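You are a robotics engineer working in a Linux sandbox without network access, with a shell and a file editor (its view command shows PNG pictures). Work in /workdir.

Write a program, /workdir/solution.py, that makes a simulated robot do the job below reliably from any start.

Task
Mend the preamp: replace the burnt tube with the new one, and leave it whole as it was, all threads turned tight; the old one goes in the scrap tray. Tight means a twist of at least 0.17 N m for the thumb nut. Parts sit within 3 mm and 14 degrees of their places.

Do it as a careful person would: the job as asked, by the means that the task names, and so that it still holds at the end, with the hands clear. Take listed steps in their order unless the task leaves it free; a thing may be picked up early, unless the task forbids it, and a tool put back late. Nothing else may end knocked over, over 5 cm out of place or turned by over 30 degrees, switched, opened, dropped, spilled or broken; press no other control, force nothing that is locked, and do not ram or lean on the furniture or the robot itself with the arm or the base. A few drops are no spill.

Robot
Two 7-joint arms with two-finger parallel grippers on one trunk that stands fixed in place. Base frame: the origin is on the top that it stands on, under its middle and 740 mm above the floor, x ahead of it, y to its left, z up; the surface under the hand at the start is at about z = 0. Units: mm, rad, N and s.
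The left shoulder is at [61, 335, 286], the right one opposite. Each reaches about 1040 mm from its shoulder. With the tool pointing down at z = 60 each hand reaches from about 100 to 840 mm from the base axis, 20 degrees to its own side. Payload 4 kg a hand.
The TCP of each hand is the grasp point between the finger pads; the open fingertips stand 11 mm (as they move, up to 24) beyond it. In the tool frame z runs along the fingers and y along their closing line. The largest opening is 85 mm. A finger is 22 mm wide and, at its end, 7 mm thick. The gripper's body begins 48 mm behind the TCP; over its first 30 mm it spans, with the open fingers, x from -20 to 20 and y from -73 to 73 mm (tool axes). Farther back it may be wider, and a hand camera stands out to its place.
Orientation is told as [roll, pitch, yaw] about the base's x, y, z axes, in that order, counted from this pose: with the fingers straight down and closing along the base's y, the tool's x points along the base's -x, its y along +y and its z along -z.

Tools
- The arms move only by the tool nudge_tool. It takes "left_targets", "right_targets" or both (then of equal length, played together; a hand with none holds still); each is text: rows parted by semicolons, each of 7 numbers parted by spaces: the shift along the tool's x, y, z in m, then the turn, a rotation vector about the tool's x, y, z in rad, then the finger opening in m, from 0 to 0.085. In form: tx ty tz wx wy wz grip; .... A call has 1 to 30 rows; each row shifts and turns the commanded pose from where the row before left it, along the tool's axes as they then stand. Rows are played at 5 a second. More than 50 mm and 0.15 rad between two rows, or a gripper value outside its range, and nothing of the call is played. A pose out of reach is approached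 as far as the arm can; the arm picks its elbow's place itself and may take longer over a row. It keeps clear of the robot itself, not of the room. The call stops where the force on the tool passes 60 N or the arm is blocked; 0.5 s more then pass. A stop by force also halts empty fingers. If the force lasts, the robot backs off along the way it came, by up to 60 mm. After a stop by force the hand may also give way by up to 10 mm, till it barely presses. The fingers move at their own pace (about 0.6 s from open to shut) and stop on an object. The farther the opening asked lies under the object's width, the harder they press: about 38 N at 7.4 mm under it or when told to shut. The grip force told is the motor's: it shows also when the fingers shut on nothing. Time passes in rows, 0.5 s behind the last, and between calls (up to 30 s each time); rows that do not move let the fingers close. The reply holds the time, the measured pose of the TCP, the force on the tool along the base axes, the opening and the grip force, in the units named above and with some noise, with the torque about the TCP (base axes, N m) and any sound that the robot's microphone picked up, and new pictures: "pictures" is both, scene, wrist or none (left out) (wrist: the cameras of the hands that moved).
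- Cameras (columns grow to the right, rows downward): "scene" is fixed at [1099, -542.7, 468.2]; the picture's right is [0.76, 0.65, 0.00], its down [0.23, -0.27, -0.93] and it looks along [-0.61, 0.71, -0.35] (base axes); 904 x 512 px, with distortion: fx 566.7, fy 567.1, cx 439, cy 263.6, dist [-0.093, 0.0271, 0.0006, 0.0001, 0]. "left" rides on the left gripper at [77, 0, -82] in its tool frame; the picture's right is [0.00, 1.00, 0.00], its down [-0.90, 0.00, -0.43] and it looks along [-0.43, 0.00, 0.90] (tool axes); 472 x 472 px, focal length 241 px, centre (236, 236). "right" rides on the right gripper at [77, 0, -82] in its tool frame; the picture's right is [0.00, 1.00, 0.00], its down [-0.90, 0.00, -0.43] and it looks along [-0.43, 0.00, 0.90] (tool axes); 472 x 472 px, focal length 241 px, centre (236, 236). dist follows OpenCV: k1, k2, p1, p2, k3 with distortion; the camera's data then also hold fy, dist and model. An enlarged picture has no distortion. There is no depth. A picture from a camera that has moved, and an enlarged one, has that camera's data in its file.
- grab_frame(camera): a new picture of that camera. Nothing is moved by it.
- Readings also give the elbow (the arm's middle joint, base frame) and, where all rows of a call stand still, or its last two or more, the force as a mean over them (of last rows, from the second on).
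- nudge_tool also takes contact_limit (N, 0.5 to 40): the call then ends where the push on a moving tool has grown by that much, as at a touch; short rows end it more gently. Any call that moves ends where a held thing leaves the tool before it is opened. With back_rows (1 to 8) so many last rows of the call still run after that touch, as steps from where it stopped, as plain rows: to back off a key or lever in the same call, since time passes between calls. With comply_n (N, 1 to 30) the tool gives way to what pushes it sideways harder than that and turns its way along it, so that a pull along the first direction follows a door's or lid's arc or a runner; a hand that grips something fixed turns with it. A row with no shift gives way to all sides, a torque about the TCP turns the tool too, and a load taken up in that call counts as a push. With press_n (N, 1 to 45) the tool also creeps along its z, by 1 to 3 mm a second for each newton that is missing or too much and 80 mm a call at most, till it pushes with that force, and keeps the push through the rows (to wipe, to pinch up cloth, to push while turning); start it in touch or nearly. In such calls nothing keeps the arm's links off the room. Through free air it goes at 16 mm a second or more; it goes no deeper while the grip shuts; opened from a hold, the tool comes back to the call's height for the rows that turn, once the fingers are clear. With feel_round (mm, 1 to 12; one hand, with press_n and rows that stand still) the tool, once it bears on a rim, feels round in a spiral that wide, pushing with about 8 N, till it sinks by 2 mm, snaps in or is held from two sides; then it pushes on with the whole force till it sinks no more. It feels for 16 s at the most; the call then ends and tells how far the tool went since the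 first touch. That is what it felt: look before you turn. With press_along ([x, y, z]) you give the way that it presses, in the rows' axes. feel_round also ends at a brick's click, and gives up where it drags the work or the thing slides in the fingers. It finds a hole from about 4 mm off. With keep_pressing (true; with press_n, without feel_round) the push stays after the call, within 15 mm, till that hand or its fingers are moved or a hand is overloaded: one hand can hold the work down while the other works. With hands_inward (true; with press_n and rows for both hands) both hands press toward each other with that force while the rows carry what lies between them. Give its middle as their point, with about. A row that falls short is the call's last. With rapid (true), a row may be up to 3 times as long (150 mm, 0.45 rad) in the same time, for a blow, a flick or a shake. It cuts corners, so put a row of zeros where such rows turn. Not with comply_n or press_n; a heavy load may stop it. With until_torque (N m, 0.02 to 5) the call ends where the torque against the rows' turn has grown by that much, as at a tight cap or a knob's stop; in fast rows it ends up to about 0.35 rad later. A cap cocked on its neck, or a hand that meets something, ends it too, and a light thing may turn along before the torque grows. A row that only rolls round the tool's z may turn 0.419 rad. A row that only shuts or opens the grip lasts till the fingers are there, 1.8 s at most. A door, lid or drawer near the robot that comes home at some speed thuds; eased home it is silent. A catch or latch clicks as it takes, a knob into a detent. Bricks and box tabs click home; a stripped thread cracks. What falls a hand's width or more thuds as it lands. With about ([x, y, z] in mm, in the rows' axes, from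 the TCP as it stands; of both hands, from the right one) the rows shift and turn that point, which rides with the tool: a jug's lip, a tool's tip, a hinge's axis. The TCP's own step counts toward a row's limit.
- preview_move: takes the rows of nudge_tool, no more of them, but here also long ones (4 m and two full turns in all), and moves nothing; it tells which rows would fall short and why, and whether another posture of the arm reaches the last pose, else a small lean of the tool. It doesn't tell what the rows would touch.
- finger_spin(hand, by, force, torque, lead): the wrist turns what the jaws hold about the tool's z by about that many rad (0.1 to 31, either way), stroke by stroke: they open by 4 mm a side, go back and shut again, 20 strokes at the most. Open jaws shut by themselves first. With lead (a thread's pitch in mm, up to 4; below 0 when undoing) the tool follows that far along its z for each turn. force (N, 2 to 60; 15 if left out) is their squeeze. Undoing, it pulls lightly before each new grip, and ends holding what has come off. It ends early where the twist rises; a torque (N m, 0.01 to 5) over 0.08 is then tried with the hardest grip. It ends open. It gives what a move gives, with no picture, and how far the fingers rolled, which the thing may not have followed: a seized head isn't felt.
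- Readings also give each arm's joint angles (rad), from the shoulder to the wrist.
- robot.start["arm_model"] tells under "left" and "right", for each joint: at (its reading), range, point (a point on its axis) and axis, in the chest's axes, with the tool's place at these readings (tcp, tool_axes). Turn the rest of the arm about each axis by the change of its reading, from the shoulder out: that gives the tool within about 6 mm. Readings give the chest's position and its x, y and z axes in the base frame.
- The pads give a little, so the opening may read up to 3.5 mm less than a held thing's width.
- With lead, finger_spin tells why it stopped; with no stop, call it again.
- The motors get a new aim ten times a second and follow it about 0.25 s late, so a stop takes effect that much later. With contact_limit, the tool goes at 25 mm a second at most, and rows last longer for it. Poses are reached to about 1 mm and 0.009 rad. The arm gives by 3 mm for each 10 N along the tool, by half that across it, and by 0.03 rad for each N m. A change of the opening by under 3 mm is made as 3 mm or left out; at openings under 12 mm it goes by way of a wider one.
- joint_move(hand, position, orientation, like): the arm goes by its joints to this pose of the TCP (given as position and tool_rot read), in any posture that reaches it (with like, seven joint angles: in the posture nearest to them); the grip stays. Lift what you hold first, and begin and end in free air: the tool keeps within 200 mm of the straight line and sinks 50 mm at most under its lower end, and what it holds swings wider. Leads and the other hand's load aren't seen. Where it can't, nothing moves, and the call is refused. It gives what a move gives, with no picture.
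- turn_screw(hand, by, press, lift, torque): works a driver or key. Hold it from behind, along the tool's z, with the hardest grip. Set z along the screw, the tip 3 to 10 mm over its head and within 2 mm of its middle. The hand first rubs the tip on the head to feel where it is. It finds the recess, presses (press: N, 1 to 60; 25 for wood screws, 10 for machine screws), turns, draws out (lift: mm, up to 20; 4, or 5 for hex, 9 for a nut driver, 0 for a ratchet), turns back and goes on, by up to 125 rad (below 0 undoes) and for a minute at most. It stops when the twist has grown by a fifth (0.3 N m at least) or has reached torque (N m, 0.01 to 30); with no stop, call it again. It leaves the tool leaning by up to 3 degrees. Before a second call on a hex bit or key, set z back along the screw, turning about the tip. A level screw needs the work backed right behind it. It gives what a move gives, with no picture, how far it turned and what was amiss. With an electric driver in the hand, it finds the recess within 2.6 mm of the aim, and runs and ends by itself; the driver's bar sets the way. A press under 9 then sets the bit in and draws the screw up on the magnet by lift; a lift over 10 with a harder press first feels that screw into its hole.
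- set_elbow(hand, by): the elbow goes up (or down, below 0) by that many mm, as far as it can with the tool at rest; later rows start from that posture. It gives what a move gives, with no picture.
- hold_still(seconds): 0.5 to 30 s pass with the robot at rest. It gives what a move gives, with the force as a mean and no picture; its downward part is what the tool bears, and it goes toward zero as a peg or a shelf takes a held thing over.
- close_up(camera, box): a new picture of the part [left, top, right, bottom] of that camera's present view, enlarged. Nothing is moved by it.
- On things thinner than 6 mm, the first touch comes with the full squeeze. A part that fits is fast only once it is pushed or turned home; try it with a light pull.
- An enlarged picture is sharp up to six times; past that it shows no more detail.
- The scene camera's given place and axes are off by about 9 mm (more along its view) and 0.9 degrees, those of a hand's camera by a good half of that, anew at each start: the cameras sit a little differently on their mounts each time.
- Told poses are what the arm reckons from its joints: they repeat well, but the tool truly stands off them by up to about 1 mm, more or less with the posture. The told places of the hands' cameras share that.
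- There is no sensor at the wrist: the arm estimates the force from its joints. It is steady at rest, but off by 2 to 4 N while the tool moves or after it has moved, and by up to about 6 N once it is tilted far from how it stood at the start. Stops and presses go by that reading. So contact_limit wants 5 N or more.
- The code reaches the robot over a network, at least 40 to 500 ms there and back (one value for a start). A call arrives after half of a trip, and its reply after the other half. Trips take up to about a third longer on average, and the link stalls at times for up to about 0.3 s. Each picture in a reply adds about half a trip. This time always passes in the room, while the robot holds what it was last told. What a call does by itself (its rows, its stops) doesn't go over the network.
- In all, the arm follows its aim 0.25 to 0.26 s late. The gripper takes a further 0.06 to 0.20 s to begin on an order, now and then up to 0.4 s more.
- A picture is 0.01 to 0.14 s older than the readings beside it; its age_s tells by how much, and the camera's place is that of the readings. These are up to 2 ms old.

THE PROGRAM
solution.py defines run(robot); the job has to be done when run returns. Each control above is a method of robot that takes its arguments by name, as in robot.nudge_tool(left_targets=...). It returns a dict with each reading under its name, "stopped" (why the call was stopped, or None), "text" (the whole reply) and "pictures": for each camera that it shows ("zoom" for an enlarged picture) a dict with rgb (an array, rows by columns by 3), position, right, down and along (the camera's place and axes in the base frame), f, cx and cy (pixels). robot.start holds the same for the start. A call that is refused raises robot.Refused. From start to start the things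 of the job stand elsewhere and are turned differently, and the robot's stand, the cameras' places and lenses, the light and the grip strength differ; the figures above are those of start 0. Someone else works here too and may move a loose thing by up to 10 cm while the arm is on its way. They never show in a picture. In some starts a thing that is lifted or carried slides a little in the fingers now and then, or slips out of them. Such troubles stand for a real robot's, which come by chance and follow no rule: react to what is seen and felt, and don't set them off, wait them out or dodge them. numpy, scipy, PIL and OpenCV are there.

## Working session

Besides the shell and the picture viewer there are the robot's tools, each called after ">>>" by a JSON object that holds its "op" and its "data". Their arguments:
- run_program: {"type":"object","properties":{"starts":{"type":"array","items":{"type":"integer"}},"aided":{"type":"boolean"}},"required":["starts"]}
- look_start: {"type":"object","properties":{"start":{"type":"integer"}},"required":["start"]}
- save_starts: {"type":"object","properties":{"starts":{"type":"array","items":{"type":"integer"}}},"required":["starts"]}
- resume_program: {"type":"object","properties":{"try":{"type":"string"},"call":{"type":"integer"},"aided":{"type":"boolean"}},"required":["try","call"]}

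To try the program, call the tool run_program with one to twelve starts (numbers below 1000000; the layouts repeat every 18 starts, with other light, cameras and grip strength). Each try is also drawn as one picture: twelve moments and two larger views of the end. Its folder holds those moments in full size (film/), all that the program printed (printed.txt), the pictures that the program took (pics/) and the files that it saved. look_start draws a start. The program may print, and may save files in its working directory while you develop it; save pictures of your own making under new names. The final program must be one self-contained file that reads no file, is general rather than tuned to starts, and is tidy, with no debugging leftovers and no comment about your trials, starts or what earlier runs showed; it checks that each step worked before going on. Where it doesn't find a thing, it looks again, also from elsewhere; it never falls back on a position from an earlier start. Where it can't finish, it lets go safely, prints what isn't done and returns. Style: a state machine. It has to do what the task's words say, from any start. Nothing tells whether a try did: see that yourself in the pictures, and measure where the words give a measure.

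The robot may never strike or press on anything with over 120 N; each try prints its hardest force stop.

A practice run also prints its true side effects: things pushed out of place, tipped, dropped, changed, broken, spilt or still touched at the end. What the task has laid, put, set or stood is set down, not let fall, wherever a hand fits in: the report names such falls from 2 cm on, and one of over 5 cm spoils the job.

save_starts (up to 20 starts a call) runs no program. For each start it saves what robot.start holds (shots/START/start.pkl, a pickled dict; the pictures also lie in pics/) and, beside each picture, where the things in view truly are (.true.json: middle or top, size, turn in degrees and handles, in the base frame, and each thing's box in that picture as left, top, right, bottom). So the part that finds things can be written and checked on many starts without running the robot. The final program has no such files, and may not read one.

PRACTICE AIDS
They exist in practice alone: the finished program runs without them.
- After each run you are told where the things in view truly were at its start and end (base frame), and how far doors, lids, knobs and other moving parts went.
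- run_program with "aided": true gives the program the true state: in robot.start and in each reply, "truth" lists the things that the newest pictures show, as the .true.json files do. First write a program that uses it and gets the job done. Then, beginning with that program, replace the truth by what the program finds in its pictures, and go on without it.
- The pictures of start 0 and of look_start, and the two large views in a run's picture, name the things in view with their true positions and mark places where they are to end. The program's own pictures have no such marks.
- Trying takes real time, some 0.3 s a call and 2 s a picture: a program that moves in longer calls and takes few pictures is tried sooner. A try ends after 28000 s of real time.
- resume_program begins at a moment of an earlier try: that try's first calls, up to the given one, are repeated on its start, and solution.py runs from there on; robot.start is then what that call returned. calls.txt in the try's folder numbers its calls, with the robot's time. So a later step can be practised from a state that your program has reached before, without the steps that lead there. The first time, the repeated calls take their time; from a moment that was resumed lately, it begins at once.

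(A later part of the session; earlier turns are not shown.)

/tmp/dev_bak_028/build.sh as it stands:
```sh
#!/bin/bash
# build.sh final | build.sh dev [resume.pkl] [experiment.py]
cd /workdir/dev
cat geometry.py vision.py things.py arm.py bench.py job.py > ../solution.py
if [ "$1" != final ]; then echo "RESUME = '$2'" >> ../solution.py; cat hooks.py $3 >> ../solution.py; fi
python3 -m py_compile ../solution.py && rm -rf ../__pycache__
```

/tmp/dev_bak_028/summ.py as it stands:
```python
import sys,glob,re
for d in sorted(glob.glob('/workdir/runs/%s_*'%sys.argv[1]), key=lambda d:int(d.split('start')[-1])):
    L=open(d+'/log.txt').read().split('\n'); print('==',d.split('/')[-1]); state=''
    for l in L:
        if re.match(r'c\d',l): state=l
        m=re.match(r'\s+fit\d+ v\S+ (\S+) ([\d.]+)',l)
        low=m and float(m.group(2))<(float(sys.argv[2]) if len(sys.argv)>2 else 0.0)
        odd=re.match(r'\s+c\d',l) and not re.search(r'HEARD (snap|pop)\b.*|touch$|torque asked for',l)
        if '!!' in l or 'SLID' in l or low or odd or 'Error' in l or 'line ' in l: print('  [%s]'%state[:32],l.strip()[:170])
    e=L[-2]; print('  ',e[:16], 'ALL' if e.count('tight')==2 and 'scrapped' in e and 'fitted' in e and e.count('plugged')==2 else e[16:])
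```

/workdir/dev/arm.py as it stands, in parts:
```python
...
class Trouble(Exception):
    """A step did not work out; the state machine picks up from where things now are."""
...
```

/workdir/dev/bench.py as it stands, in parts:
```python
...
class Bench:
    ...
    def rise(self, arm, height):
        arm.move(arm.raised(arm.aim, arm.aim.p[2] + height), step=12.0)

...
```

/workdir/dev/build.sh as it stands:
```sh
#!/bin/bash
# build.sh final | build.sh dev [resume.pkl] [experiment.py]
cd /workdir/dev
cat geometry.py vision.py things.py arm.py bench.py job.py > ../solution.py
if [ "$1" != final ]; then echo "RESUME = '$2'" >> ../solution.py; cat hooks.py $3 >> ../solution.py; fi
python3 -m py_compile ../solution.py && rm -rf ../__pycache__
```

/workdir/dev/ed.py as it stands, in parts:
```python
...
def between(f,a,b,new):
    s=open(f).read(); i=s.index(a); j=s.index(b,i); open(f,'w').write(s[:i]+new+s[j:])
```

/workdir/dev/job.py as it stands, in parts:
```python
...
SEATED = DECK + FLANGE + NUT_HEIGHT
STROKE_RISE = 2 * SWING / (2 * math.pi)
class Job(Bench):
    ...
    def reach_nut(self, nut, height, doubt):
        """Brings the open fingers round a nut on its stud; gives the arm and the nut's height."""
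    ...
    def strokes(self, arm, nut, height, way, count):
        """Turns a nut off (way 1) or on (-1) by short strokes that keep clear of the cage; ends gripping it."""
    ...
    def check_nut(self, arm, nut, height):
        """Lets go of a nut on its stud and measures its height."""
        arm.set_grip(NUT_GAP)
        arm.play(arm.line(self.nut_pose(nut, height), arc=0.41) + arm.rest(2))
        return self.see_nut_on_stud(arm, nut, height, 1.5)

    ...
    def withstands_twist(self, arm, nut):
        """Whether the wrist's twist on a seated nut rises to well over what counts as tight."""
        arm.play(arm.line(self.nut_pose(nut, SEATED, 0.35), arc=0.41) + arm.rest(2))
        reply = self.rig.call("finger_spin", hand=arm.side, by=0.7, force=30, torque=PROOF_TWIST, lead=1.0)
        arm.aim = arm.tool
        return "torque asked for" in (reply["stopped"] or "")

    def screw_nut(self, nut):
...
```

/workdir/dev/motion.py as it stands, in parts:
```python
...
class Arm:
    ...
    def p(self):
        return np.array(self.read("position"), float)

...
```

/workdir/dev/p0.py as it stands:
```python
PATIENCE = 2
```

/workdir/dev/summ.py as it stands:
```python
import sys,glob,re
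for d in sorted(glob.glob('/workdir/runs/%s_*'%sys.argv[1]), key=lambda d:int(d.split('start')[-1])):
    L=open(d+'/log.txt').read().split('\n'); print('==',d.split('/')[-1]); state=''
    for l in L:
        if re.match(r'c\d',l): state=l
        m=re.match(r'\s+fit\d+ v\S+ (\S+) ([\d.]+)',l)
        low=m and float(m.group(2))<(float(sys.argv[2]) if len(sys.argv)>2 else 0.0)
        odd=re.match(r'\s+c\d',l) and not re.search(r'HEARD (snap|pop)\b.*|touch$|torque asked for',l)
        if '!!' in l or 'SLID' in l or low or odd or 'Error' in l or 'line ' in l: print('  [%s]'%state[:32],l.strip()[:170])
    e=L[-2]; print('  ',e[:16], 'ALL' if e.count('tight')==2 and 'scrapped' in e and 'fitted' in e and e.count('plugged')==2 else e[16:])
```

```bash
cd /workdir/dev && cat ../runs/029_start9/printed.txt | head; grep -n "finger_spin" ../runs/029_start9/calls.txt | cut -c1-400; grep -h finger_spin ../runs/029_start{1,2,3,10,13,16}/trace.txt | awk '{print $1,$2,$4,$0}' | sed -e 's/{.*}//' | cut -c1-170 | awk '{ $4="";$5="";$6="";$7="";$8=""; print}' ; sed -n '/^c319 /,/^c333 /p' ../runs/029_start9/trace.txt | cut -c1-200
```

```text
The preamp is mended.
259:259 779.5 s finger_spin
267:267 825.8 s finger_spin
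269:269 842.3 s finger_spin
318:318 1033.8 s finger_spin
325:325 1064.6 s finger_spin
332:332 1098.3 s finger_spin
334:334 1114.5 s finger_spin
341:341 1150.7 s finger_spin
348:348 1178.0 s finger_spin
355:355 1215.6 s finger_spin
357:357 1231.9 s finger_spin
364:364 1265.2 s finger_spin
366:366 1278.5 s finger_spin
c261 t780.6 left      p [555.1 -34. 92.8] yaw -1.92 tilt 0.01 off [ 0. -0.6 -0.2] 0.700 F [ 1.4 -0.7 -0.6] Mz 0.03 o 37.1 g 0.0 j [ 0.42 0.
c269 t823.8 left      p [555.3 -33.8 92.4] yaw -1.28 tilt 0.00 off [-0.1 -0.6 -0.6] 0.062 F [ 0.2 0.7 -0.7] Mz -0.08 o 37.1 g 0.1 j [ 0.66 0
c271 t837.3 left      p [555.4 -33.8 93.3] yaw -1.43 tilt 0.00 off [-0. -0.7 0.3] 0.209 F [ 0.4 -0.3 0.1] Mz 0.08 o 36.5 g 0.0 j [ 0.64 0.
c310 t976.1 left      p [557. 151.5 92.8] yaw 1.22 tilt 0.01 off [ 0.6 -1. -0.2] 0.705 F [ 1.1 -0.9 0.7] Mz 0.09 o 37.8 g 0.0 j [ 0.74 0.8
c317 t1006.8 left      p [556.2 153. 92.8] yaw 1.22 tilt 0.00 off [-0.2 0.4 -0.2] 0.700 F [ 1.7 -1. 0. ] Mz 0.16 o 37.1 g 0.0 j [ 0.83 0
c324 t1038.9 left      p [556.9 153.5 93.3] yaw 1.89 tilt 0.00 off [0.3 0.5 0.3] 0.035 F [1.6 0.1 0. ] Mz 0.12 o 37.1 g 0.1 j [ 0.95 1.03 1
c326 t1051.9 left      p [557.5 152.9 93. ] yaw 1.92 tilt 0.00 off [ 1. -0.1 0. ] 0.005 F [-0.1 0.9 0.2] Mz 0.08 o 37.1 g 0.1 j [ 0.95 1
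c285 t758.3 right      p [555.4 -83.7 93.1] yaw -1.91 tilt 0.00 off [-0.6 -1. 0.1] 0.698 F [-0.3 0.1 0.1] Mz -0.01 o 37.6 g 0.1 j [ 0.56
c292 t782.8 right      p [555.4 -83.3 93. ] yaw -1.91 tilt 0.00 off [-0.3 -0.7 0. ] 0.701 F [-1.4 0.8 -0.3] Mz 0.20 o 37.6 g 0.0 j [ 0.46
c299 t812.9 right      p [555.6 -82.1 92.7] yaw -1.43 tilt 0.00 off [-0.5 0.6 -0.3] 0.214 F [ 0.4 0.2 -0.7] Mz -0.06 o 37.6 g 0.0 j [ 0.2
c301 t826.0 right      p [555.4 -82.5 92.9] yaw -1.34 tilt 0.00 off [-0.7 0.2 -0.1] 0.125 F [ 0.5 0.5 -0.9] Mz 0.07 o 37.6 g 0.0 j [ 0.2
c354 t1007.0 left      p [555.1 103.2 93.3] yaw 1.56 tilt 0.01 off [ 0.5 -0.2 0.3] 0.380 F [-1. 0.7 3.3] Mz -0.13 o 37.6 g 0.0 j [ 0.59
c356 t1021.2 left      p [554.9 104.2 92.6] yaw 1.58 tilt 0.00 off [ 0.2 0.8 -0.4] 0.356 F [-1.2 0.3 2.1] Mz -0.13 o 37.6 g 0.1 j [ 0.7
c255 t735.1 right      p [554.8 -84.5 92.7] yaw -1.92 tilt 0.00 off [-0.1 -1.3 -0.3] 0.701 F [ 1.5 -0.6 -0.9] Mz -0.01 o 37.5 g 0.1 j [ 0.58
c262 t763.3 right      p [554.8 -83.4 93. ] yaw -1.92 tilt 0.00 off [-0.2 -0.2 0. ] 0.704 F [ 0. -0.8 -0.5] Mz -0.05 o 37.5 g 0.1 j [ 0.45
c269 t793.5 right      p [554.8 -82.8 93.3] yaw -1.23 tilt 0.00 off [-0.6 0.3 0.3] 0.011 F [ 1.5 -0.1 -0.2] Mz 0.03 o 37.5 g 0.0 j [ 0.15
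c271 t807.0 right      p [555. -83.5 93. ] yaw -1.26 tilt 0.00 off [-0.3 -0.4 -0. ] 0.038 F [ 0.8 -1. -0.8] Mz -0.01 o 37.5 g 0.2 j [ 0.16
c321 t991.5 left      p [556. 103.2 93.4] yaw 1.80 tilt 0.00 off [-0.3 0.3 0.4] 0.132 F [ 1.2 0.2 -0.6] Mz -0.08 o 37.5 g 0.0 j [ 0.63 0.
c323 t1006.4 left      p [556.5 103.4 92.5] yaw 1.41 tilt 0.00 off [ 0.2 0.4 -0.5] 0.521 F [0.3 0.2 0.4] Mz -0.04 o 37.5 g 0.1 j [ 0.58 0.7
c265 t776.7 left      p [523. -21.2 93.1] yaw -1.12 tilt 0.00 off [ 0.4 -0.7 0.1] 0.673 F [ 0.5 0. -0.3] Mz -0.10 o 37.7 g 0.1 j [ 0.52 0
c267 t790.0 left      p [523. -20.7 92.7] yaw -0.46 tilt 0.00 off [ 0.4 -0.2 -0.3] 0.009 F [0.3 1.3 0.8] Mz -0.06 o 37.7 g 0.0 j [ 0.76 0.84
c314 t930.7 right      p [390. 111.4 93.2] yaw 2.01 tilt 0.00 off [-0.5 0. 0.2] 0.705 F [ 0.4 -0.9 1.3] Mz -0.03 o 37.7 g 0.1 j [ 0.56
c321 t963.2 right      p [390.1 112.5 93.1] yaw 2.02 tilt 0.00 off [-0.1 1.1 0.1] 0.702 F [-0.5 -0.2 -0.4] Mz -0.08 o 37.7 g 0.1 j [ 0.5
c328 t996.5 right      p [390.5 110.8 93.1] yaw 2.02 tilt 0.01 off [ 0.3 -1. 0.1] 0.693 F [-0.7 -1. 0. ] Mz -0.04 o 37.7 g 0.0 j [ 0.53
c335 t1029.1 right      p [389.2 112.9 92.8] yaw 2.68 tilt 0.00 off [-0.7 0.5 -0.2] 0.030 F [ 0.3 -1. 0.4] Mz 0.00 o 37.7 g 0.1 j [ 0.4
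c337 t1043.8 right      p [390.3 112.6 92.7] yaw 2.38 tilt 0.00 off [ 0.3 0.2 -0.3] 0.330 F [-0.1 -1.3 0. ] Mz 0.04 o 36.8 g 0.1 j [ 0.42
c257 t702.6 left      p [504. -32.9 93.1] yaw -1.93 tilt 0.00 off [ 0.1 -0.1 0.1] 0.698 F [-0.8 -1.4 -0.2] Mz -0.18 o 37.4 g 0.0 j [ 0.39 0
c265 t743.5 left      p [503.9 -33.6 92.9] yaw -1.50 tilt 0.01 off [ 0. -0.5 -0.1] 0.272 F [-1.8 -0.1 -0.7] Mz -0.17 o 37.4 g 0.1 j [ 0.62 0
c267 t757.7 left      p [504. -33. 93.2] yaw -1.54 tilt 0.00 off [0.1 0.1 0.2] 0.309 F [-1.8 0. 0. ] Mz -0.02 o 37.4 g 0.1 j [ 0.69 0.82
c315 t931.2 left      p [504.9 153.9 92.5] yaw 1.73 tilt 0.00 off [ 0.1 -0.1 -0.5] 0.195 F [-1.1 -1.3 -0.7] Mz 0.01 o 37.4 g 0.0 j [ 0.98 0.8
c317 t944.7 left      p [505. 153.9 92.7] yaw 1.76 tilt 0.00 off [ 0.2 -0.2 -0.3] 0.172 F [-1.2 -0.8 -1.7] Mz 0.00 o 37.4 g 0.2 j [ 0.98 0.8
c237 t725.3 right      p [554.8 -82.7 92.9] yaw -1.92 tilt 0.00 off [ 0.2 -0.5 -0.1] 0.705 F [ 0.4 -0.2 0.3] Mz -0.07 o 37.6 g 0.1 j [ 0.61
c244 t750.7 right      p [554.7 -82.3 92.6] yaw -1.92 tilt 0.01 off [ 0.1 -0.4 -0.4] 0.697 F [-0.5 0.7 -0.2] Mz -0.10 o 37.6 g 0.1 j [ 0.48
c251 t783.4 right      p [554.7 -81.8 93.2] yaw -1.47 tilt 0.00 off [0.1 0.6 0.2] 0.245 F [0.2 0.1 0.3] Mz -0.16 o 37.6 g 0.0 j [ 0.21 0.84
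c253 t798.8 right      p [555.2 -82.4 92.9] yaw -1.95 tilt 0.01 off [ 0.6 0. -0.1] 0.725 F [-0.9 0.3 -0.8] Mz -0.07 o 37.6 g 0.0 j [ 0.4
c260 t831.5 right      p [554.9 -83.7 93.2] yaw -1.49 tilt 0.00 off [ 0. -0.2 0.2] 0.272 F [-0.6 0. 0.2] Mz -0.11 o 37.6 g 0.0 j [ 0.17
c262 t845.8 right      p [555. -83. 92.8] yaw -1.42 tilt 0.00 off [ 0.1 0.5 -0.2] 0.198 F [-0.5 0.5 0. ] Mz -0.14 o 37.6 g 0.0 j [ 0.11
c313 t1046.1 left      p [556.6 101.6 93. ] yaw 1.65 tilt 0.00 off [ 0.5 -1.2 0. ] 0.287 F [0.6 1. 0. ] Mz 0.10 o 36.8 g 0.1 j [ 0.59 0.78
c315 t1060.2 left      p [556.9 103.1 93. ] yaw 1.69 tilt 0.00 off [0.8 0.3 0. ] 0.249 F [0.1 0.5 0.9] Mz 0.10 o 37.6 g 0.1 j [ 0.69 0.8 0
c319 t1044.2 nudge_tool right 30 {} p [505.2 104.   92.4] yaw 0.99 tilt 0.00 off [-0.3 -0.1 -0.6] 0.004 F [-1.1  0.4 -1.6] Mz 0.47 o 24.9 g 39.0 j [ 0.67  0.95 -0.23  1.07  0.21  1.15  0.09] | 
c320 t1051.6 nudge_tool right 20 {} p [505.4 104.2  92.6] yaw 0.99 tilt 0.00 off [-0.1  0.1 -0.4] 0.006 F [ 0.6  2.1 -0.1] Mz 0.24 o 24.9 g 39.1 j [ 0.67  0.95 -0.24  1.08  0.21  1.13  0.09] | 
c321 t1053.1 nudge_tool right 2 {} p [506.4 103.9  93.2] yaw 0.98 tilt 0.00 off [ 0.9 -0.2  0.2] 0.005 F [ 2.6  1.2 -2.2] Mz 0.03 o 31.7 g 0.0 j [ 0.67  0.95 -0.24  1.08  0.21  1.14  0.09] | 
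c322 t1054.8 nudge_tool right 4 {} p [505.9 103.9  93.1] yaw 1.59 tilt 0.00 off [ 0.4 -0.2  0.1] 0.002 F [ 2.4  0.1 -2.3] Mz -0.02 o 31.7 g 0.2 j [ 0.49  1.03 -0.69  1.06  0.62  1.23  0.47] | 
c324 t1057.0 nudge_tool right 3 {} p [507.  104.3  93. ] yaw 1.93 tilt 0.00 off [ 1. -0.  0.] 0.004 F [ 2.1  1.8 -3. ] Mz 0.22 o 31.7 g 0.1 j [ 0.42  1.11 -0.92  1.06  0.83  1.31  0.71] | 
c325 t1064.6 finger_spin right 1 {'hand': 'right', 'by': 0.7, 'force': 30, 'torque': 0.24, 'lead': 1.0} p [505.4 103.8  93.7] yaw 1.23 tilt 0.00 off [-0.6 -0.5  0.7] 0.698 F [ 4.8  3.2 -1.1] Mz 0.03 o
c326 t1075.6 nudge_tool right 30 {} p [505.9 104.2  91.9] yaw 0.98 tilt 0.00 off [-0.1 -0.1 -1.1] 0.005 F [ 0.2 -0.4 -1.4] Mz 0.33 o 24.9 g 38.6 j [ 0.61  0.97 -0.36  1.07  0.32  1.15  0.03] | 
c327 t1080.5 nudge_tool right 10 {} p [505.9 104.3  92.1] yaw 0.98 tilt 0.00 off [-0.1 -0.  -0.9] 0.005 F [ 0.7  2.  -1. ] Mz 0.14 o 24.9 g 38.9 j [ 0.62  0.97 -0.35  1.07  0.31  1.16  0.03] | 
c328 t1082.5 nudge_tool right 2 {} p [506.2 104.3  93.5] yaw 0.98 tilt 0.00 off [ 0.2 -0.   0.5] 0.006 F [ 2.1  1.4 -0.7] Mz 0.13 o 31.7 g 0.1 j [ 0.62  0.97 -0.35  1.06  0.31  1.16  0.03] | 
c329 t1084.1 nudge_tool right 4 {} p [506.4 104.   93.9] yaw 1.58 tilt 0.00 off [ 0.4 -0.3  0.9] 0.002 F [ 2.7  1.1 -1.6] Mz 0.19 o 31.7 g 0.0 j [ 0.45  1.07 -0.8   1.06  0.72  1.27  0.41] | 
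c331 t1086.4 nudge_tool right 3 {} p [506.7 104.7  93.7] yaw 1.93 tilt 0.00 off [ 0.4 -0.1  0.7] 0.001 F [ 1.8  1.5 -1.5] Mz 0.12 o 31.7 g 0.1 j [ 0.4   1.15 -1.02  1.05  0.92  1.36  0.67] | 
c332 t1098.3 finger_spin right 1 {'hand': 'right', 'by': 0.7, 'force': 30, 'torque': 0.24, 'lead': 1.0} p [506.2 104.7  93.7] yaw 1.94 tilt 0.00 off [-0.1 -0.1  0.7] 0.005 F [ 3.2  1.6 -3.2] Mz 0.11 o
c333 t1099.8 nudge_tool right 3 {} p [506.4 104.6  92.6] yaw 1.94 tilt 0.00 off [ 0.1 -0.1 -0.4] 0.004 F [ 2.9 -0.6 -2. ] Mz 0.07 o 31.7 g 0.0 j [ 0.4   1.14 -1.01  1.05  0.91  1.35  0.68] | 
```

```bash
cd /workdir/dev && python3 - <<'E'
from ed import *
between('job.py','    def screw_nut(self, nut):','    # The cage','''    def screw_nut(self, nut):
        arm, height = self.reach_nut(nut, nut.frame.p[2], 1.5)
        proofs = 0
        for _ in range(10):
            count = int(np.clip(math.ceil((height - SEATED) / STROKE_RISE) + 3, 4, 12))
            height = self.check_nut(arm, nut, self.strokes(arm, nut, height, -1, count))
            while height < SEATED + 1.2 and self.withstands_twist(arm, nut):
                proofs += 1
                if proofs == 2:
                    nut.status = "tight"
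                    self.rise(arm, 30)
                    return
        raise Trouble(f"the {nut.name} does not get tight")

''')
E
cat ed.py; grep -n -A18 "def screw_nut" job.py; ./build.sh dev "" p0.py
```

```text
def sub(f,a,b,n=1):
    s=open(f).read(); assert s.count(a)>=1,(f,a); open(f,'w').write(s.replace(a,b) if n==0 else s.replace(a,b,n))
def between(f,a,b,new):
    s=open(f).read(); i=s.index(a); j=s.index(b,i); open(f,'w').write(s[:i]+new+s[j:])
378:    def screw_nut(self, nut):
379-        arm, height = self.reach_nut(nut, nut.frame.p[2], 1.5)
380-        proofs = 0
381-        for _ in range(10):
382-            count = int(np.clip(math.ceil((height - SEATED) / STROKE_RISE) + 3, 4, 12))
383-            height = self.check_nut(arm, nut, self.strokes(arm, nut, height, -1, count))
384-            while height < SEATED + 1.2 and self.withstands_twist(arm, nut):
385-                proofs += 1
386-                if proofs == 2:
387-                    nut.status = "tight"
388-                    self.rise(arm, 30)
389-                    return
390-        raise Trouble(f"the {nut.name} does not get tight")
391-
392-    # The cage
393-
394-    def cage_grasp(self, end):
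395-        return Frame((0, 0, CAGE_HEIGHT - 10), hand_down(end * math.pi / 2))
396-
```

>>> {"op": "run_program", "data": {"starts": [14,15,17,29,36,40,41,42,43,44,48,47]}}

```text
start 14: the program ran to its end; ended at 1021 s after 351 calls; force stops 0; side effects: none; picture: runs/030_start14/film.png
truly, at the start (base frame, mm): tube cage middle [555.0, 10.0, 106.0], turned 90.0 degrees; tube middle [555.0, -15.0, 96.0], turned 90.0 degrees; tube middle [504.0, -214.0, 24.0], turned 151.0 degrees; thumb nut middle [555.0, -84.0, 73.0], turned 90.0 degrees; thumb nut middle [555.0, 104.0, 73.0], turned 90.0 degrees; burnt tube middle [555.0, 35.0, 96.0], turned 90.0 degrees; scrap tray top [560.0, 225.0, 13.0], turned 90.0 degrees; preamp leaflet middle [250.0, 20.0, 133.0], turned 90.0 degrees; tube preamp middle [527.0, 10.0, 61.0], turned 90.0 degrees; brown work board middle [560.0, 20.0, 13.0], turned 90.0 degrees
truly, at the end (base frame, mm): tube cage middle [557.0, 10.0, 106.0], turned 90.0 degrees; tube middle [556.0, -15.0, 96.0], turned 90.0 degrees; tube middle [556.0, 35.0, 96.0], turned 91.0 degrees; thumb nut middle [556.0, -84.0, 73.0], turned -113.0 degrees; thumb nut middle [556.0, 104.0, 73.0], turned 29.0 degrees; burnt tube middle [563.0, 226.0, 28.0], turned -92.0 degrees; scrap tray top [560.0, 225.0, 13.0], turned 90.0 degrees; teal band shirt middle [351.0, 581.0, 35.0], its own corners (two of the hem, then the upper outer ends) [[291.0, 557.0, 1.0], [341.0, 604.0, 1.0], [457.0, 571.0, 1.0], [375.0, 542.0, 1.0]], the middle of its top edge [367.0, 560.0, 77.0], 17% lying open; scrap tray middle [560.0, 225.0, 20.0], turned 90.0 degrees
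The preamp is mended.

start 15: the program ran to its end; ended at 1041 s after 323 calls; force stops 0; side effects: none; picture: runs/030_start15/film.png
truly, at the start (base frame, mm): tube cage middle [505.0, 10.0, 106.0], turned 90.0 degrees; tube middle [505.0, -15.0, 96.0], turned 90.0 degrees; tube middle [554.0, -276.0, 19.0], turned -85.0 degrees; thumb nut middle [505.0, -84.0, 73.0], turned 90.0 degrees; thumb nut middle [505.0, 104.0, 73.0], turned 90.0 degrees; burnt tube middle [505.0, 35.0, 96.0], turned 90.0 degrees; scrap tray top [510.0, 225.0, 13.0], turned 90.0 degrees; preamp leaflet middle [200.0, 20.0, 133.0], turned 90.0 degrees; tube preamp middle [477.0, 10.0, 61.0], turned 90.0 degrees; scrap tray middle [510.0, 225.0, 20.0], turned 90.0 degrees; brown work board middle [510.0, 20.0, 13.0], turned 90.0 degrees
truly, at the end (base frame, mm): tube cage middle [506.0, 11.0, 106.0], turned 90.0 degrees; tube middle [505.0, -14.0, 96.0], turned 90.0 degrees; tube middle [505.0, 36.0, 96.0], turned 91.0 degrees; thumb nut middle [505.0, -83.0, 73.0], turned -111.0 degrees; thumb nut middle [505.0, 105.0, 73.0], turned 18.0 degrees; burnt tube middle [511.0, 222.0, 28.0], turned -87.0 degrees; scrap tray top [510.0, 225.0, 13.0], turned 90.0 degrees; teal band shirt middle [301.0, 581.0, 35.0], its own corners (two of the hem, then the upper outer ends) [[241.0, 557.0, 1.0], [292.0, 604.0, 1.0], [407.0, 570.0, 1.0], [326.0, 542.0, 1.0]], the middle of its top edge [317.0, 560.0, 77.0], 17% lying open; scrap tray middle [510.0, 225.0, 20.0], turned 90.0 degrees
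survey: the preamp's outline does not fit
The preamp is mended.

start 17: the program ran to its end; ended at 996 s after 321 calls; force stops 0; side effects: none; picture: runs/030_start17/film.png
truly, at the start (base frame, mm): tube cage middle [456.0, 46.0, 106.0], turned 135.0 degrees; tube middle [474.0, 28.0, 96.0], turned 135.0 degrees; tube middle [686.0, -161.0, 15.0], turned -46.0 degrees; thumb nut middle [523.0, -21.0, 73.0], turned 135.0 degrees; thumb nut middle [390.0, 112.0, 73.0], turned 135.0 degrees; burnt tube middle [438.0, 64.0, 96.0], turned 135.0 degrees; scrap tray top [308.0, 202.0, 13.0], turned 135.0 degrees; preamp leaflet middle [234.0, -162.0, 133.0], turned 135.0 degrees; tube preamp middle [436.0, 26.0, 61.0], turned 135.0 degrees; scrap tray middle [308.0, 202.0, 20.0], turned 135.0 degrees; brown work board middle [453.0, 57.0, 13.0], turned 135.0 degrees
truly, at the end (base frame, mm): tube cage middle [456.0, 47.0, 106.0], turned 135.0 degrees; tube middle [473.0, 29.0, 96.0], turned 135.0 degrees; tube middle [437.0, 65.0, 96.0], turned 136.0 degrees; thumb nut middle [522.0, -20.0, 73.0], turned -68.0 degrees; thumb nut middle [389.0, 113.0, 73.0], turned -7.0 degrees; burnt tube middle [307.0, 204.0, 28.0], turned -42.0 degrees; scrap tray top [307.0, 202.0, 13.0], turned 135.0 degrees
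The preamp is mended.

start 29: the program ran to its end; ended at 1086 s after 331 calls; force stops 0; side effects: none; picture: runs/030_start29/film.png
truly, at the start (base frame, mm): tube cage middle [456.0, 46.0, 106.0], turned 135.0 degrees; tube middle [474.0, 28.0, 96.0], turned 135.0 degrees; tube middle [643.0, -178.0, 15.0], turned -122.0 degrees; thumb nut middle [523.0, -21.0, 73.0], turned 135.0 degrees; thumb nut middle [390.0, 112.0, 73.0], turned 135.0 degrees; burnt tube middle [438.0, 64.0, 96.0], turned 135.0 degrees; scrap tray top [308.0, 202.0, 13.0], turned 135.0 degrees; preamp leaflet middle [234.0, -162.0, 133.0], turned 135.0 degrees; tube preamp middle [436.0, 26.0, 61.0], turned 135.0 degrees; scrap tray middle [308.0, 202.0, 20.0], turned 135.0 degrees; brown work board middle [453.0, 57.0, 13.0], turned 135.0 degrees
truly, at the end (base frame, mm): tube cage middle [457.0, 46.0, 106.0], turned 135.0 degrees; tube middle [474.0, 29.0, 96.0], turned 135.0 degrees; tube middle [438.0, 64.0, 96.0], turned 136.0 degrees; thumb nut middle [522.0, -20.0, 73.0], turned -8.0 degrees; thumb nut middle [390.0, 113.0, 73.0], turned 2.0 degrees; burnt tube middle [305.0, 203.0, 28.0], turned -43.0 degrees; scrap tray top [308.0, 202.0, 13.0], turned 135.0 degrees
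The preamp is mended.

start 36: the program ran to its end; ended at 981 s after 334 calls; force stops 0; side effects: none; picture: runs/030_start36/film.png
truly, at the start (base frame, mm): tube cage middle [555.0, 10.0, 106.0], turned 90.0 degrees; tube middle [555.0, -15.0, 96.0], turned 90.0 degrees; tube middle [584.0, -240.0, 24.0], turned -90.0 degrees; thumb nut middle [555.0, -84.0, 73.0], turned 90.0 degrees; thumb nut middle [555.0, 104.0, 73.0], turned 90.0 degrees; burnt tube middle [555.0, 35.0, 96.0], turned 90.0 degrees; scrap tray top [560.0, 225.0, 13.0], turned 90.0 degrees; preamp leaflet middle [250.0, 20.0, 133.0], turned 90.0 degrees; scrap tray middle [560.0, 225.0, 20.0], turned 90.0 degrees; tube preamp middle [527.0, 10.0, 61.0], turned 90.0 degrees; brown work board middle [560.0, 20.0, 13.0], turned 90.0 degrees
truly, at the end (base frame, mm): tube cage middle [557.0, 11.0, 106.0], turned 90.0 degrees; tube middle [556.0, -15.0, 96.0], turned 90.0 degrees; tube middle [556.0, 35.0, 96.0], turned 91.0 degrees; thumb nut middle [556.0, -84.0, 73.0], turned 32.0 degrees; thumb nut middle [556.0, 104.0, 73.0], turned -37.0 degrees; burnt tube middle [561.0, 225.0, 28.0], turned -93.0 degrees; scrap tray top [560.0, 225.0, 13.0], turned 90.0 degrees; teal band shirt middle [351.0, 581.0, 35.0], its own corners (two of the hem, then the upper outer ends) [[291.0, 557.0, 1.0], [341.0, 604.0, 1.0], [457.0, 571.0, 1.0], [375.0, 542.0, 1.0]], the middle of its top edge [367.0, 560.0, 77.0], 17% lying open; scrap tray middle [560.0, 225.0, 20.0], turned 90.0 degrees
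The preamp is mended.

start 40: the program ran to its end; ended at 937 s after 310 calls; force stops 0; side effects: none; picture: runs/030_start40/film.png
truly, at the start (base frame, mm): tube cage middle [555.0, -40.0, 106.0], turned 90.0 degrees; tube middle [555.0, -65.0, 96.0], turned 90.0 degrees; tube middle [507.0, -346.0, 15.0], turned -96.0 degrees; thumb nut middle [555.0, -134.0, 73.0], turned 90.0 degrees; thumb nut middle [555.0, 54.0, 73.0], turned 90.0 degrees; burnt tube middle [555.0, -15.0, 96.0], turned 90.0 degrees; scrap tray top [560.0, 175.0, 13.0], turned 90.0 degrees; preamp leaflet middle [250.0, -30.0, 133.0], turned 90.0 degrees; tube preamp middle [527.0, -40.0, 61.0], turned 90.0 degrees; brown work board middle [560.0, -30.0, 13.0], turned 90.0 degrees
truly, at the end (base frame, mm): tube cage middle [556.0, -40.0, 106.0], turned 90.0 degrees; tube middle [555.0, -66.0, 96.0], turned 90.0 degrees; tube middle [555.0, -16.0, 96.0], turned 91.0 degrees; thumb nut middle [555.0, -135.0, 73.0], turned -178.0 degrees; thumb nut middle [555.0, 53.0, 73.0], turned -115.0 degrees; burnt tube middle [557.0, 171.0, 28.0], turned -87.0 degrees; scrap tray top [560.0, 175.0, 13.0], turned 90.0 degrees; teal band shirt middle [351.0, 531.0, 35.0], its own corners (two of the hem, then the upper outer ends) [[291.0, 507.0, 1.0], [342.0, 554.0, 1.0], [457.0, 520.0, 1.0], [376.0, 492.0, 1.0]], the middle of its top edge [367.0, 510.0, 77.0], 17% lying open
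The preamp is mended.

start 41: the program ran to its end; ended at 129 s after 53 calls; force stops 0; side effects: none; picture: runs/030_start41/film.png
truly, at the start (base frame, mm): tube cage middle [456.0, 46.0, 106.0], turned 135.0 degrees; tube middle [474.0, 28.0, 96.0], turned 135.0 degrees; tube middle [731.0, -154.0, 15.0], turned 170.0 degrees; thumb nut middle [523.0, -21.0, 73.0], turned 135.0 degrees; thumb nut middle [390.0, 112.0, 73.0], turned 135.0 degrees; burnt tube middle [438.0, 64.0, 96.0], turned 135.0 degrees; scrap tray top [308.0, 202.0, 13.0], turned 135.0 degrees; preamp leaflet middle [234.0, -162.0, 133.0], turned 135.0 degrees; scrap tray middle [308.0, 202.0, 20.0], turned 135.0 degrees; tube preamp middle [436.0, 26.0, 61.0], turned 135.0 degrees; brown work board middle [453.0, 57.0, 13.0], turned 135.0 degrees
truly, at the end (base frame, mm): tube cage middle [456.0, 46.0, 106.0], turned 135.0 degrees; tube middle [474.0, 28.0, 96.0], turned 135.0 degrees; tube middle [602.0, -90.0, 54.0], turned 46.0 degrees; thumb nut middle [523.0, -21.0, 73.0], turned 135.0 degrees; thumb nut middle [390.0, 112.0, 73.0], turned 135.0 degrees; burnt tube middle [438.0, 64.0, 96.0], turned 135.0 degrees
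unscrew_nut: the right thumb nut is not seen on its stud
unscrew_nut: the right thumb nut is not seen on its stud
unscrew_nut: the right thumb nut is not seen on its stud
Not done: the burnt tube is plugged, not scrapped; the new tube is standing, not plugged.

start 42: the program ran to its end; ended at 990 s after 322 calls; force stops 0; side effects: none; picture: runs/030_start42/film.png
truly, at the start (base frame, mm): tube cage middle [555.0, 60.0, 106.0], turned 90.0 degrees; tube middle [555.0, 35.0, 96.0], turned 90.0 degrees; tube middle [634.0, -122.0, 24.0], turned -93.0 degrees; thumb nut middle [555.0, -34.0, 73.0], turned 90.0 degrees; thumb nut middle [555.0, 154.0, 73.0], turned 90.0 degrees; burnt tube middle [555.0, 85.0, 96.0], turned 90.0 degrees; scrap tray top [560.0, 275.0, 13.0], turned 90.0 degrees; preamp leaflet middle [250.0, 70.0, 133.0], turned 90.0 degrees; tube preamp middle [527.0, 60.0, 61.0], turned 90.0 degrees
truly, at the end (base frame, mm): tube cage middle [556.0, 62.0, 106.0], turned 90.0 degrees; tube middle [555.0, 36.0, 96.0], turned 90.0 degrees; tube middle [555.0, 86.0, 96.0], turned 92.0 degrees; thumb nut middle [555.0, -33.0, 73.0], turned 25.0 degrees; thumb nut middle [555.0, 155.0, 73.0], turned 22.0 degrees; burnt tube middle [563.0, 277.0, 28.0], turned -92.0 degrees; scrap tray top [560.0, 275.0, 13.0], turned 90.0 degrees; teal band shirt middle [351.0, 631.0, 35.0], its own corners (two of the hem, then the upper outer ends) [[291.0, 607.0, 1.0], [342.0, 654.0, 1.0], [457.0, 620.0, 1.0], [376.0, 592.0, 1.0]], the middle of its top edge [367.0, 610.0, 77.0], 17% lying open; scrap tray middle [560.0, 275.0, 20.0], turned 90.0 degrees
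The preamp is mended.

start 43: the program ran to its end; ended at 927 s after 310 calls; force stops 0; side effects: none; picture: runs/030_start43/film.png
truly, at the start (base frame, mm): tube cage middle [555.0, 110.0, 106.0], turned 90.0 degrees; tube middle [555.0, 85.0, 96.0], turned 90.0 degrees; tube middle [562.0, -293.0, 15.0], turned 96.0 degrees; thumb nut middle [555.0, 16.0, 73.0], turned 90.0 degrees; thumb nut middle [555.0, 204.0, 73.0], turned 90.0 degrees; burnt tube middle [555.0, 135.0, 96.0], turned 90.0 degrees; scrap tray top [560.0, 325.0, 13.0], turned 90.0 degrees; preamp leaflet middle [250.0, 120.0, 133.0], turned 90.0 degrees; tube preamp middle [527.0, 110.0, 61.0], turned 90.0 degrees; scrap tray middle [560.0, 325.0, 20.0], turned 90.0 degrees; brown work board middle [560.0, 120.0, 13.0], turned 90.0 degrees
truly, at the end (base frame, mm): tube cage middle [556.0, 110.0, 106.0], turned 90.0 degrees; tube middle [556.0, 85.0, 96.0], turned 90.0 degrees; tube middle [556.0, 135.0, 96.0], turned 90.0 degrees; thumb nut middle [556.0, 16.0, 73.0], turned 28.0 degrees; thumb nut middle [556.0, 204.0, 73.0], turned -2.0 degrees; burnt tube middle [558.0, 325.0, 28.0], turned -86.0 degrees; scrap tray top [560.0, 325.0, 13.0], turned 90.0 degrees; scrap tray middle [560.0, 325.0, 20.0], turned 90.0 degrees; teal band shirt middle [351.0, 681.0, 35.0], its own corners (two of the hem, then the upper outer ends) [[291.0, 657.0, 1.0], [342.0, 704.0, 1.0], [457.0, 670.0, 1.0], [376.0, 642.0, 1.0]], the middle of its top edge [367.0, 660.0, 77.0], 17% lying open
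The preamp is mended.

start 44: the program ran to its end; ended at 962 s after 332 calls; force stops 0; side effects: none; picture: runs/030_start44/film.png
truly, at the start (base frame, mm): tube cage middle [505.0, 60.0, 106.0], turned 90.0 degrees; tube middle [505.0, 35.0, 96.0], turned 90.0 degrees; tube middle [442.0, -199.0, 22.0], turned -145.0 degrees; thumb nut middle [505.0, -34.0, 73.0], turned 90.0 degrees; thumb nut middle [505.0, 154.0, 73.0], turned 90.0 degrees; burnt tube middle [505.0, 85.0, 96.0], turned 90.0 degrees; scrap tray top [510.0, 275.0, 13.0], turned 90.0 degrees; preamp leaflet middle [200.0, 69.0, 133.0], turned 90.0 degrees; tube preamp middle [477.0, 60.0, 61.0], turned 90.0 degrees; scrap tray middle [510.0, 275.0, 20.0], turned 90.0 degrees; brown work board middle [510.0, 70.0, 13.0], turned 90.0 degrees
truly, at the end (base frame, mm): tube cage middle [505.0, 60.0, 106.0], turned 90.0 degrees; tube middle [506.0, 35.0, 96.0], turned 90.0 degrees; tube middle [506.0, 85.0, 96.0], turned 91.0 degrees; thumb nut middle [505.0, -34.0, 73.0], turned -110.0 degrees; thumb nut middle [506.0, 154.0, 73.0], turned -119.0 degrees; burnt tube middle [511.0, 273.0, 28.0], turned -86.0 degrees; scrap tray top [510.0, 275.0, 13.0], turned 90.0 degrees; scrap tray middle [510.0, 275.0, 20.0], turned 90.0 degrees; teal band shirt middle [301.0, 631.0, 35.0], its own corners (two of the hem, then the upper outer ends) [[241.0, 607.0, 1.0], [292.0, 654.0, 1.0], [407.0, 620.0, 1.0], [326.0, 592.0, 1.0]], the middle of its top edge [317.0, 610.0, 77.0], 17% lying open
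The preamp is mended.

start 48: the program ran to its end; ended at 993 s after 311 calls; force stops 0; side effects: none; picture: runs/030_start48/film.png
truly, at the start (base frame, mm): tube cage middle [505.0, 60.0, 106.0], turned 90.0 degrees; tube middle [505.0, 35.0, 96.0], turned 90.0 degrees; tube middle [454.0, -102.0, 24.0], turned -58.0 degrees; thumb nut middle [505.0, -34.0, 73.0], turned 90.0 degrees; thumb nut middle [505.0, 154.0, 73.0], turned 90.0 degrees; burnt tube middle [505.0, 85.0, 96.0], turned 90.0 degrees; scrap tray top [510.0, 275.0, 13.0], turned 90.0 degrees; scrap tray middle [510.0, 275.0, 20.0], turned 90.0 degrees; tube preamp middle [477.0, 60.0, 61.0], turned 90.0 degrees; preamp leaflet middle [200.0, 69.0, 133.0], turned 90.0 degrees; brown work board middle [510.0, 70.0, 13.0], turned 90.0 degrees
truly, at the end (base frame, mm): tube cage middle [505.0, 60.0, 106.0], turned 91.0 degrees; tube middle [505.0, 35.0, 96.0], turned 90.0 degrees; tube middle [505.0, 85.0, 96.0], turned 92.0 degrees; thumb nut middle [505.0, -34.0, 73.0], turned 24.0 degrees; thumb nut middle [505.0, 154.0, 73.0], turned 29.0 degrees; burnt tube middle [510.0, 274.0, 28.0], turned -86.0 degrees; scrap tray top [510.0, 275.0, 13.0], turned 90.0 degrees; scrap tray middle [510.0, 275.0, 20.0], turned 90.0 degrees; teal band shirt middle [301.0, 631.0, 35.0], its own corners (two of the hem, then the upper outer ends) [[241.0, 607.0, 1.0], [292.0, 654.0, 1.0], [407.0, 620.0, 1.0], [326.0, 592.0, 1.0]], the middle of its top edge [317.0, 610.0, 77.0], 17% lying open
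The preamp is mended.

start 47: the program ran to its end; ended at 1031 s after 344 calls; force stops 0; side effects: none; picture: runs/030_start47/film.png
truly, at the start (base frame, mm): tube cage middle [456.0, 46.0, 106.0], turned 135.0 degrees; tube middle [474.0, 28.0, 96.0], turned 135.0 degrees; tube middle [643.0, -178.0, 15.0], turned -122.0 degrees; thumb nut middle [523.0, -21.0, 73.0], turned 135.0 degrees; thumb nut middle [390.0, 112.0, 73.0], turned 135.0 degrees; burnt tube middle [438.0, 64.0, 96.0], turned 135.0 degrees; scrap tray top [308.0, 202.0, 13.0], turned 135.0 degrees; preamp leaflet middle [234.0, -162.0, 133.0], turned 135.0 degrees; tube preamp middle [436.0, 26.0, 61.0], turned 135.0 degrees; brown work board middle [453.0, 57.0, 13.0], turned 135.0 degrees; scrap tray middle [308.0, 202.0, 20.0], turned 135.0 degrees
truly, at the end (base frame, mm): tube cage middle [458.0, 46.0, 106.0], turned 134.0 degrees; tube middle [475.0, 29.0, 96.0], turned 135.0 degrees; tube middle [439.0, 65.0, 96.0], turned 135.0 degrees; thumb nut middle [523.0, -20.0, 73.0], turned -130.0 degrees; thumb nut middle [391.0, 114.0, 73.0], turned 64.0 degrees; burnt tube middle [307.0, 204.0, 28.0], turned -42.0 degrees; scrap tray top [308.0, 202.0, 13.0], turned 135.0 degrees
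survey: the preamp's outline does not fit
The preamp is mended.
```

```bash
cd /workdir/dev && python3 summ.py 030 0.5 | cut -c1-200; tail -22 ../runs/030_start41/log.txt | cut -c1-180; head -12 ../runs/030_start15/log.txt;  head -12 ../runs/030_start47/log.txt
```

```text
== 030_start14
  [c30 t64 set_down_new_tube right] fit008 v010 see_load:new_tube 0.73 [-3.  -0.5 11.3] [  0.2 -12.9  -0.5] SLID
  [c158 t477 scrap_old_tube right] fit038 v033 see_load:burnt_tube 0.55 [ 6.  -0.2 -5.2] [ 0.  -0.8 -0.3] SLID
   end c351 t1021 [ ALL
== 030_start15
  [c0 t0 survey] fit001 v003 calibrate 0.34 [-3.12 -2.21 -1.19  0.2  -0.67  0.04  3.13  0.97  0.95]
  [c0 t0 survey] !! c13 the preamp's outline does not fit
   end c323 t1041 [ ALL
== 030_start17
   end c321 t996 [( ALL
== 030_start29
   end c331 t1086 [ ALL
== 030_start36
  [c228 t605 start_nut right] fit054 v045 see_load:right_thumb_nut 1.00 [-5.1 -0.3  7.4] [ 0.  -0.5  0. ] SLID
  [c228 t605 start_nut right] fit055 v045 start_nut:stud 0.36 [-0.48 -0.78]
   end c334 t981 [( ALL
== 030_start40
  [c142 t439 scrap_old_tube left] fit032 v026 scrap_old_tube:scrap_tray 0.24 [0.   1.17 0.01]
   end c310 t937 [( ALL
== 030_start41
  [c40 t103 unscrew_nut right thumb] fit010 v012 see_nut_on_stud 0.30 [ 1.52 -0.01 -0.1   0.07 -0.3  81.02]
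  [c40 t103 unscrew_nut right thumb] fit011 v012 see_nut_on_stud:right_thumb_nut 0.17 [0.32 0.44]
  [c40 t103 unscrew_nut right thumb] !! c45 the right thumb nut is not seen on its stud
  [c45 t115 unscrew_nut right thumb] fit013 v014 see_nut_on_stud 0.29 [ 0.54 -0.19 -0.03 -0.3  -0.35 81.03]
  [c45 t115 unscrew_nut right thumb] fit014 v014 see_nut_on_stud:right_thumb_nut 0.15 [ 0.03 -0.68]
  [c45 t115 unscrew_nut right thumb] !! c48 the right thumb nut is not seen on its stud
  [c48 t118 unscrew_nut right thumb] fit016 v016 see_nut_on_stud 0.29 [ 0.34 -0.22 -0.09  0.   -0.27 80.95]
  [c48 t118 unscrew_nut right thumb] fit017 v016 see_nut_on_stud:right_thumb_nut 0.15 [ 1.73 -1.16]
  [c48 t118 unscrew_nut right thumb] !! c51 the right thumb nut is not seen on its stud
   end c53 t129 [(' cage', 'fitted'), ('new tube', 'standing'), ('good tube', 'plugged'), ('burnt tube', 'plugged'), ('right thumb nut', 'tight'), ('left thumb nut', 'tight')]
== 030_start42
  [c201 t571 fit_cage left] fit045 v041 see_load:cage 1.00 [-0.1 -0.   4.5] [-0.1 -0.2  0. ] SLID
   end c322 t990 [( ALL
== 030_start43
   end c310 t926 [( ALL
== 030_start44
   end c332 t962 [( ALL
== 030_start47
  [c0 t0 survey] fit001 v003 calibrate 0.40 [  1.26   3.09 -10.29  -0.06  -0.41  -0.08  -6.91  -4.    -2.03]
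  [c0 t0 survey] !! c13 the preamp's outline does not fit
   end c344 t1031 [ ALL
== 030_start48
  [c133 t463 scrap_old_tube left] fit033 v027 see_load:burnt_tube 0.93 [ 3.1  0.  -2.6] [0.  0.2 0.1] SLID
  [c133 t463 scrap_old_tube left] fit034 v029 recognise:burnt_tube 0.25 [-0.4  1.7  5.9] [-2.2 -0.4 -0. ]
   end c311 t993 [( ALL
   fit005 v008 recognise:new_tube 0.72 [-1.1  4.4 -1.2] [ 2.  -0.3  0. ] 
   fit006 v009 take_lying_tube:new_tube 0.83 [ 1.2  -1.65 -1.27  0.04 -3.92]
   fit007 v009 take_lying_tube:new_tube 0.63 [ 0.36 -0.    0.47 -0.15  0.18]
c33 t81 set_down_new_tube right
   fit008 v010 see_load:new_tube 0.75 [-2.6 -0.5  1.3] [ 0.3 -0.4 -0.2] 
c40 t103 unscrew_nut right thumb nut
   fit009 v011 see_preamp:preamp 0.50 [ 1.2  -0.11 -0.69]
   fit010 v012 see_nut_on_stud 0.30 [ 1.52 -0.01 -0.1   0.07 -0.3  81.02]
   fit011 v012 see_nut_on_stud:right_thumb_nut 0.17 [0.32 0.44]
   !! c45 the right thumb nut is not seen on its stud
c45 t115 unscrew_nut right thumb nut
   fit012 v013 see_preamp:preamp 0.51 [0.07 0.1  0.1 ]
   fit013 v014 see_nut_on_stud 0.29 [ 0.54 -0.19 -0.03 -0.3  -0.35 81.03]
   fit014 v014 see_nut_on_stud:right_thumb_nut 0.15 [ 0.03 -0.68]
   !! c48 the right thumb nut is not seen on its stud
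c48 t118 unscrew_nut right thumb nut
   fit015 v015 see_preamp:preamp 0.53 [ 0.18 -0.    0.01]
   fit016 v016 see_nut_on_stud 0.29 [ 0.34 -0.22 -0.09  0.   -0.27 80.95]
   fit017 v016 see_nut_on_stud:right_thumb_nut 0.15 [ 1.73 -1.16]
   !! c51 the right thumb nut is not seen on its stud
c51 t121 unscrew_nut right thumb nut
end c53 t129 [('cage', 'fitted'), ('new tube', 'standing'), ('good tube', 'plugged'), ('burnt tube', 'plugged'), ('right thumb nut', 'tight'), ('left thumb nut', 'tight')]
c0 t0 survey
   fit001 v003 calibrate 0.34 [-3.12 -2.21 -1.19  0.2  -0.67  0.04  3.13  0.97  0.95]
   !! c13 the preamp's outline does not fit
c13 t30 survey
   fit002 v008 calibrate 0.96 [-12.27   7.86   9.66  -0.17   0.11  -0.12 -14.65  -0.11   0.55]
   fit003 v011 calibrate 0.98 [-5.91 -0.12  9.62 -0.04  0.02 -0.01  0.1  -0.3  -0.34]
   fit004 v011 recognise:tube_holder 1.00 [ 1.1 -2.4  0. ] [0.  0.  0.2] 
   fit005 v009 recognise:scrap_tray 1.00 [-4.7 -1.9  0. ] [0.  0.  0.1] 
c38 t80 fetch_new_tube
   fit006 v013 recognise:new_tube 0.91 [-1.1 -2.2  1.3] [-4.6 -1.2 -0. ] 
   fit007 v014 take_lying_tube:new_tube 0.78 [ 0.74  0.44 -0.43 -0.04 -1.81]
   fit008 v014 take_lying_tube:new_tube 0.81 [ 0.09 -0.1   0.39  0.04  0.35]
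c0 t0 survey
   fit001 v003 calibrate 0.40 [  1.26   3.09 -10.29  -0.06  -0.41  -0.08  -6.91  -4.    -2.03]
   !! c13 the preamp's outline does not fit
c13 t30 survey
   fit002 v008 calibrate 0.97 [-3.34 -6.47  2.55 -0.41 -0.02  0.07  1.43  6.99 -3.  ]
   fit003 v011 calibrate 0.93 [-2.55 -3.35 12.79  0.04  0.04  0.06  0.29  0.22 -0.07]
   fit004 v011 recognise:tube_holder 0.97 [ 1.7 -2.9  0. ] [ 0.   0.  -0.1] 
   fit005 v009 recognise:scrap_tray 0.67 [0.7 2.3 0. ] [0.  0.  0.2] 
c40 t81 fetch_new_tube
   fit006 v013 recognise:new_tube 0.75 [-2.6  4.7  1.7] [-3.2 -3.3  0. ] 
   fit007 v014 take_lying_tube:new_tube 0.68 [ 0.92 -0.65 -0.49  0.19 -0.9 ]
   fit008 v014 take_lying_tube:new_tube 0.73 [ 0.29 -0.    0.68 -0.36  0.67]
```

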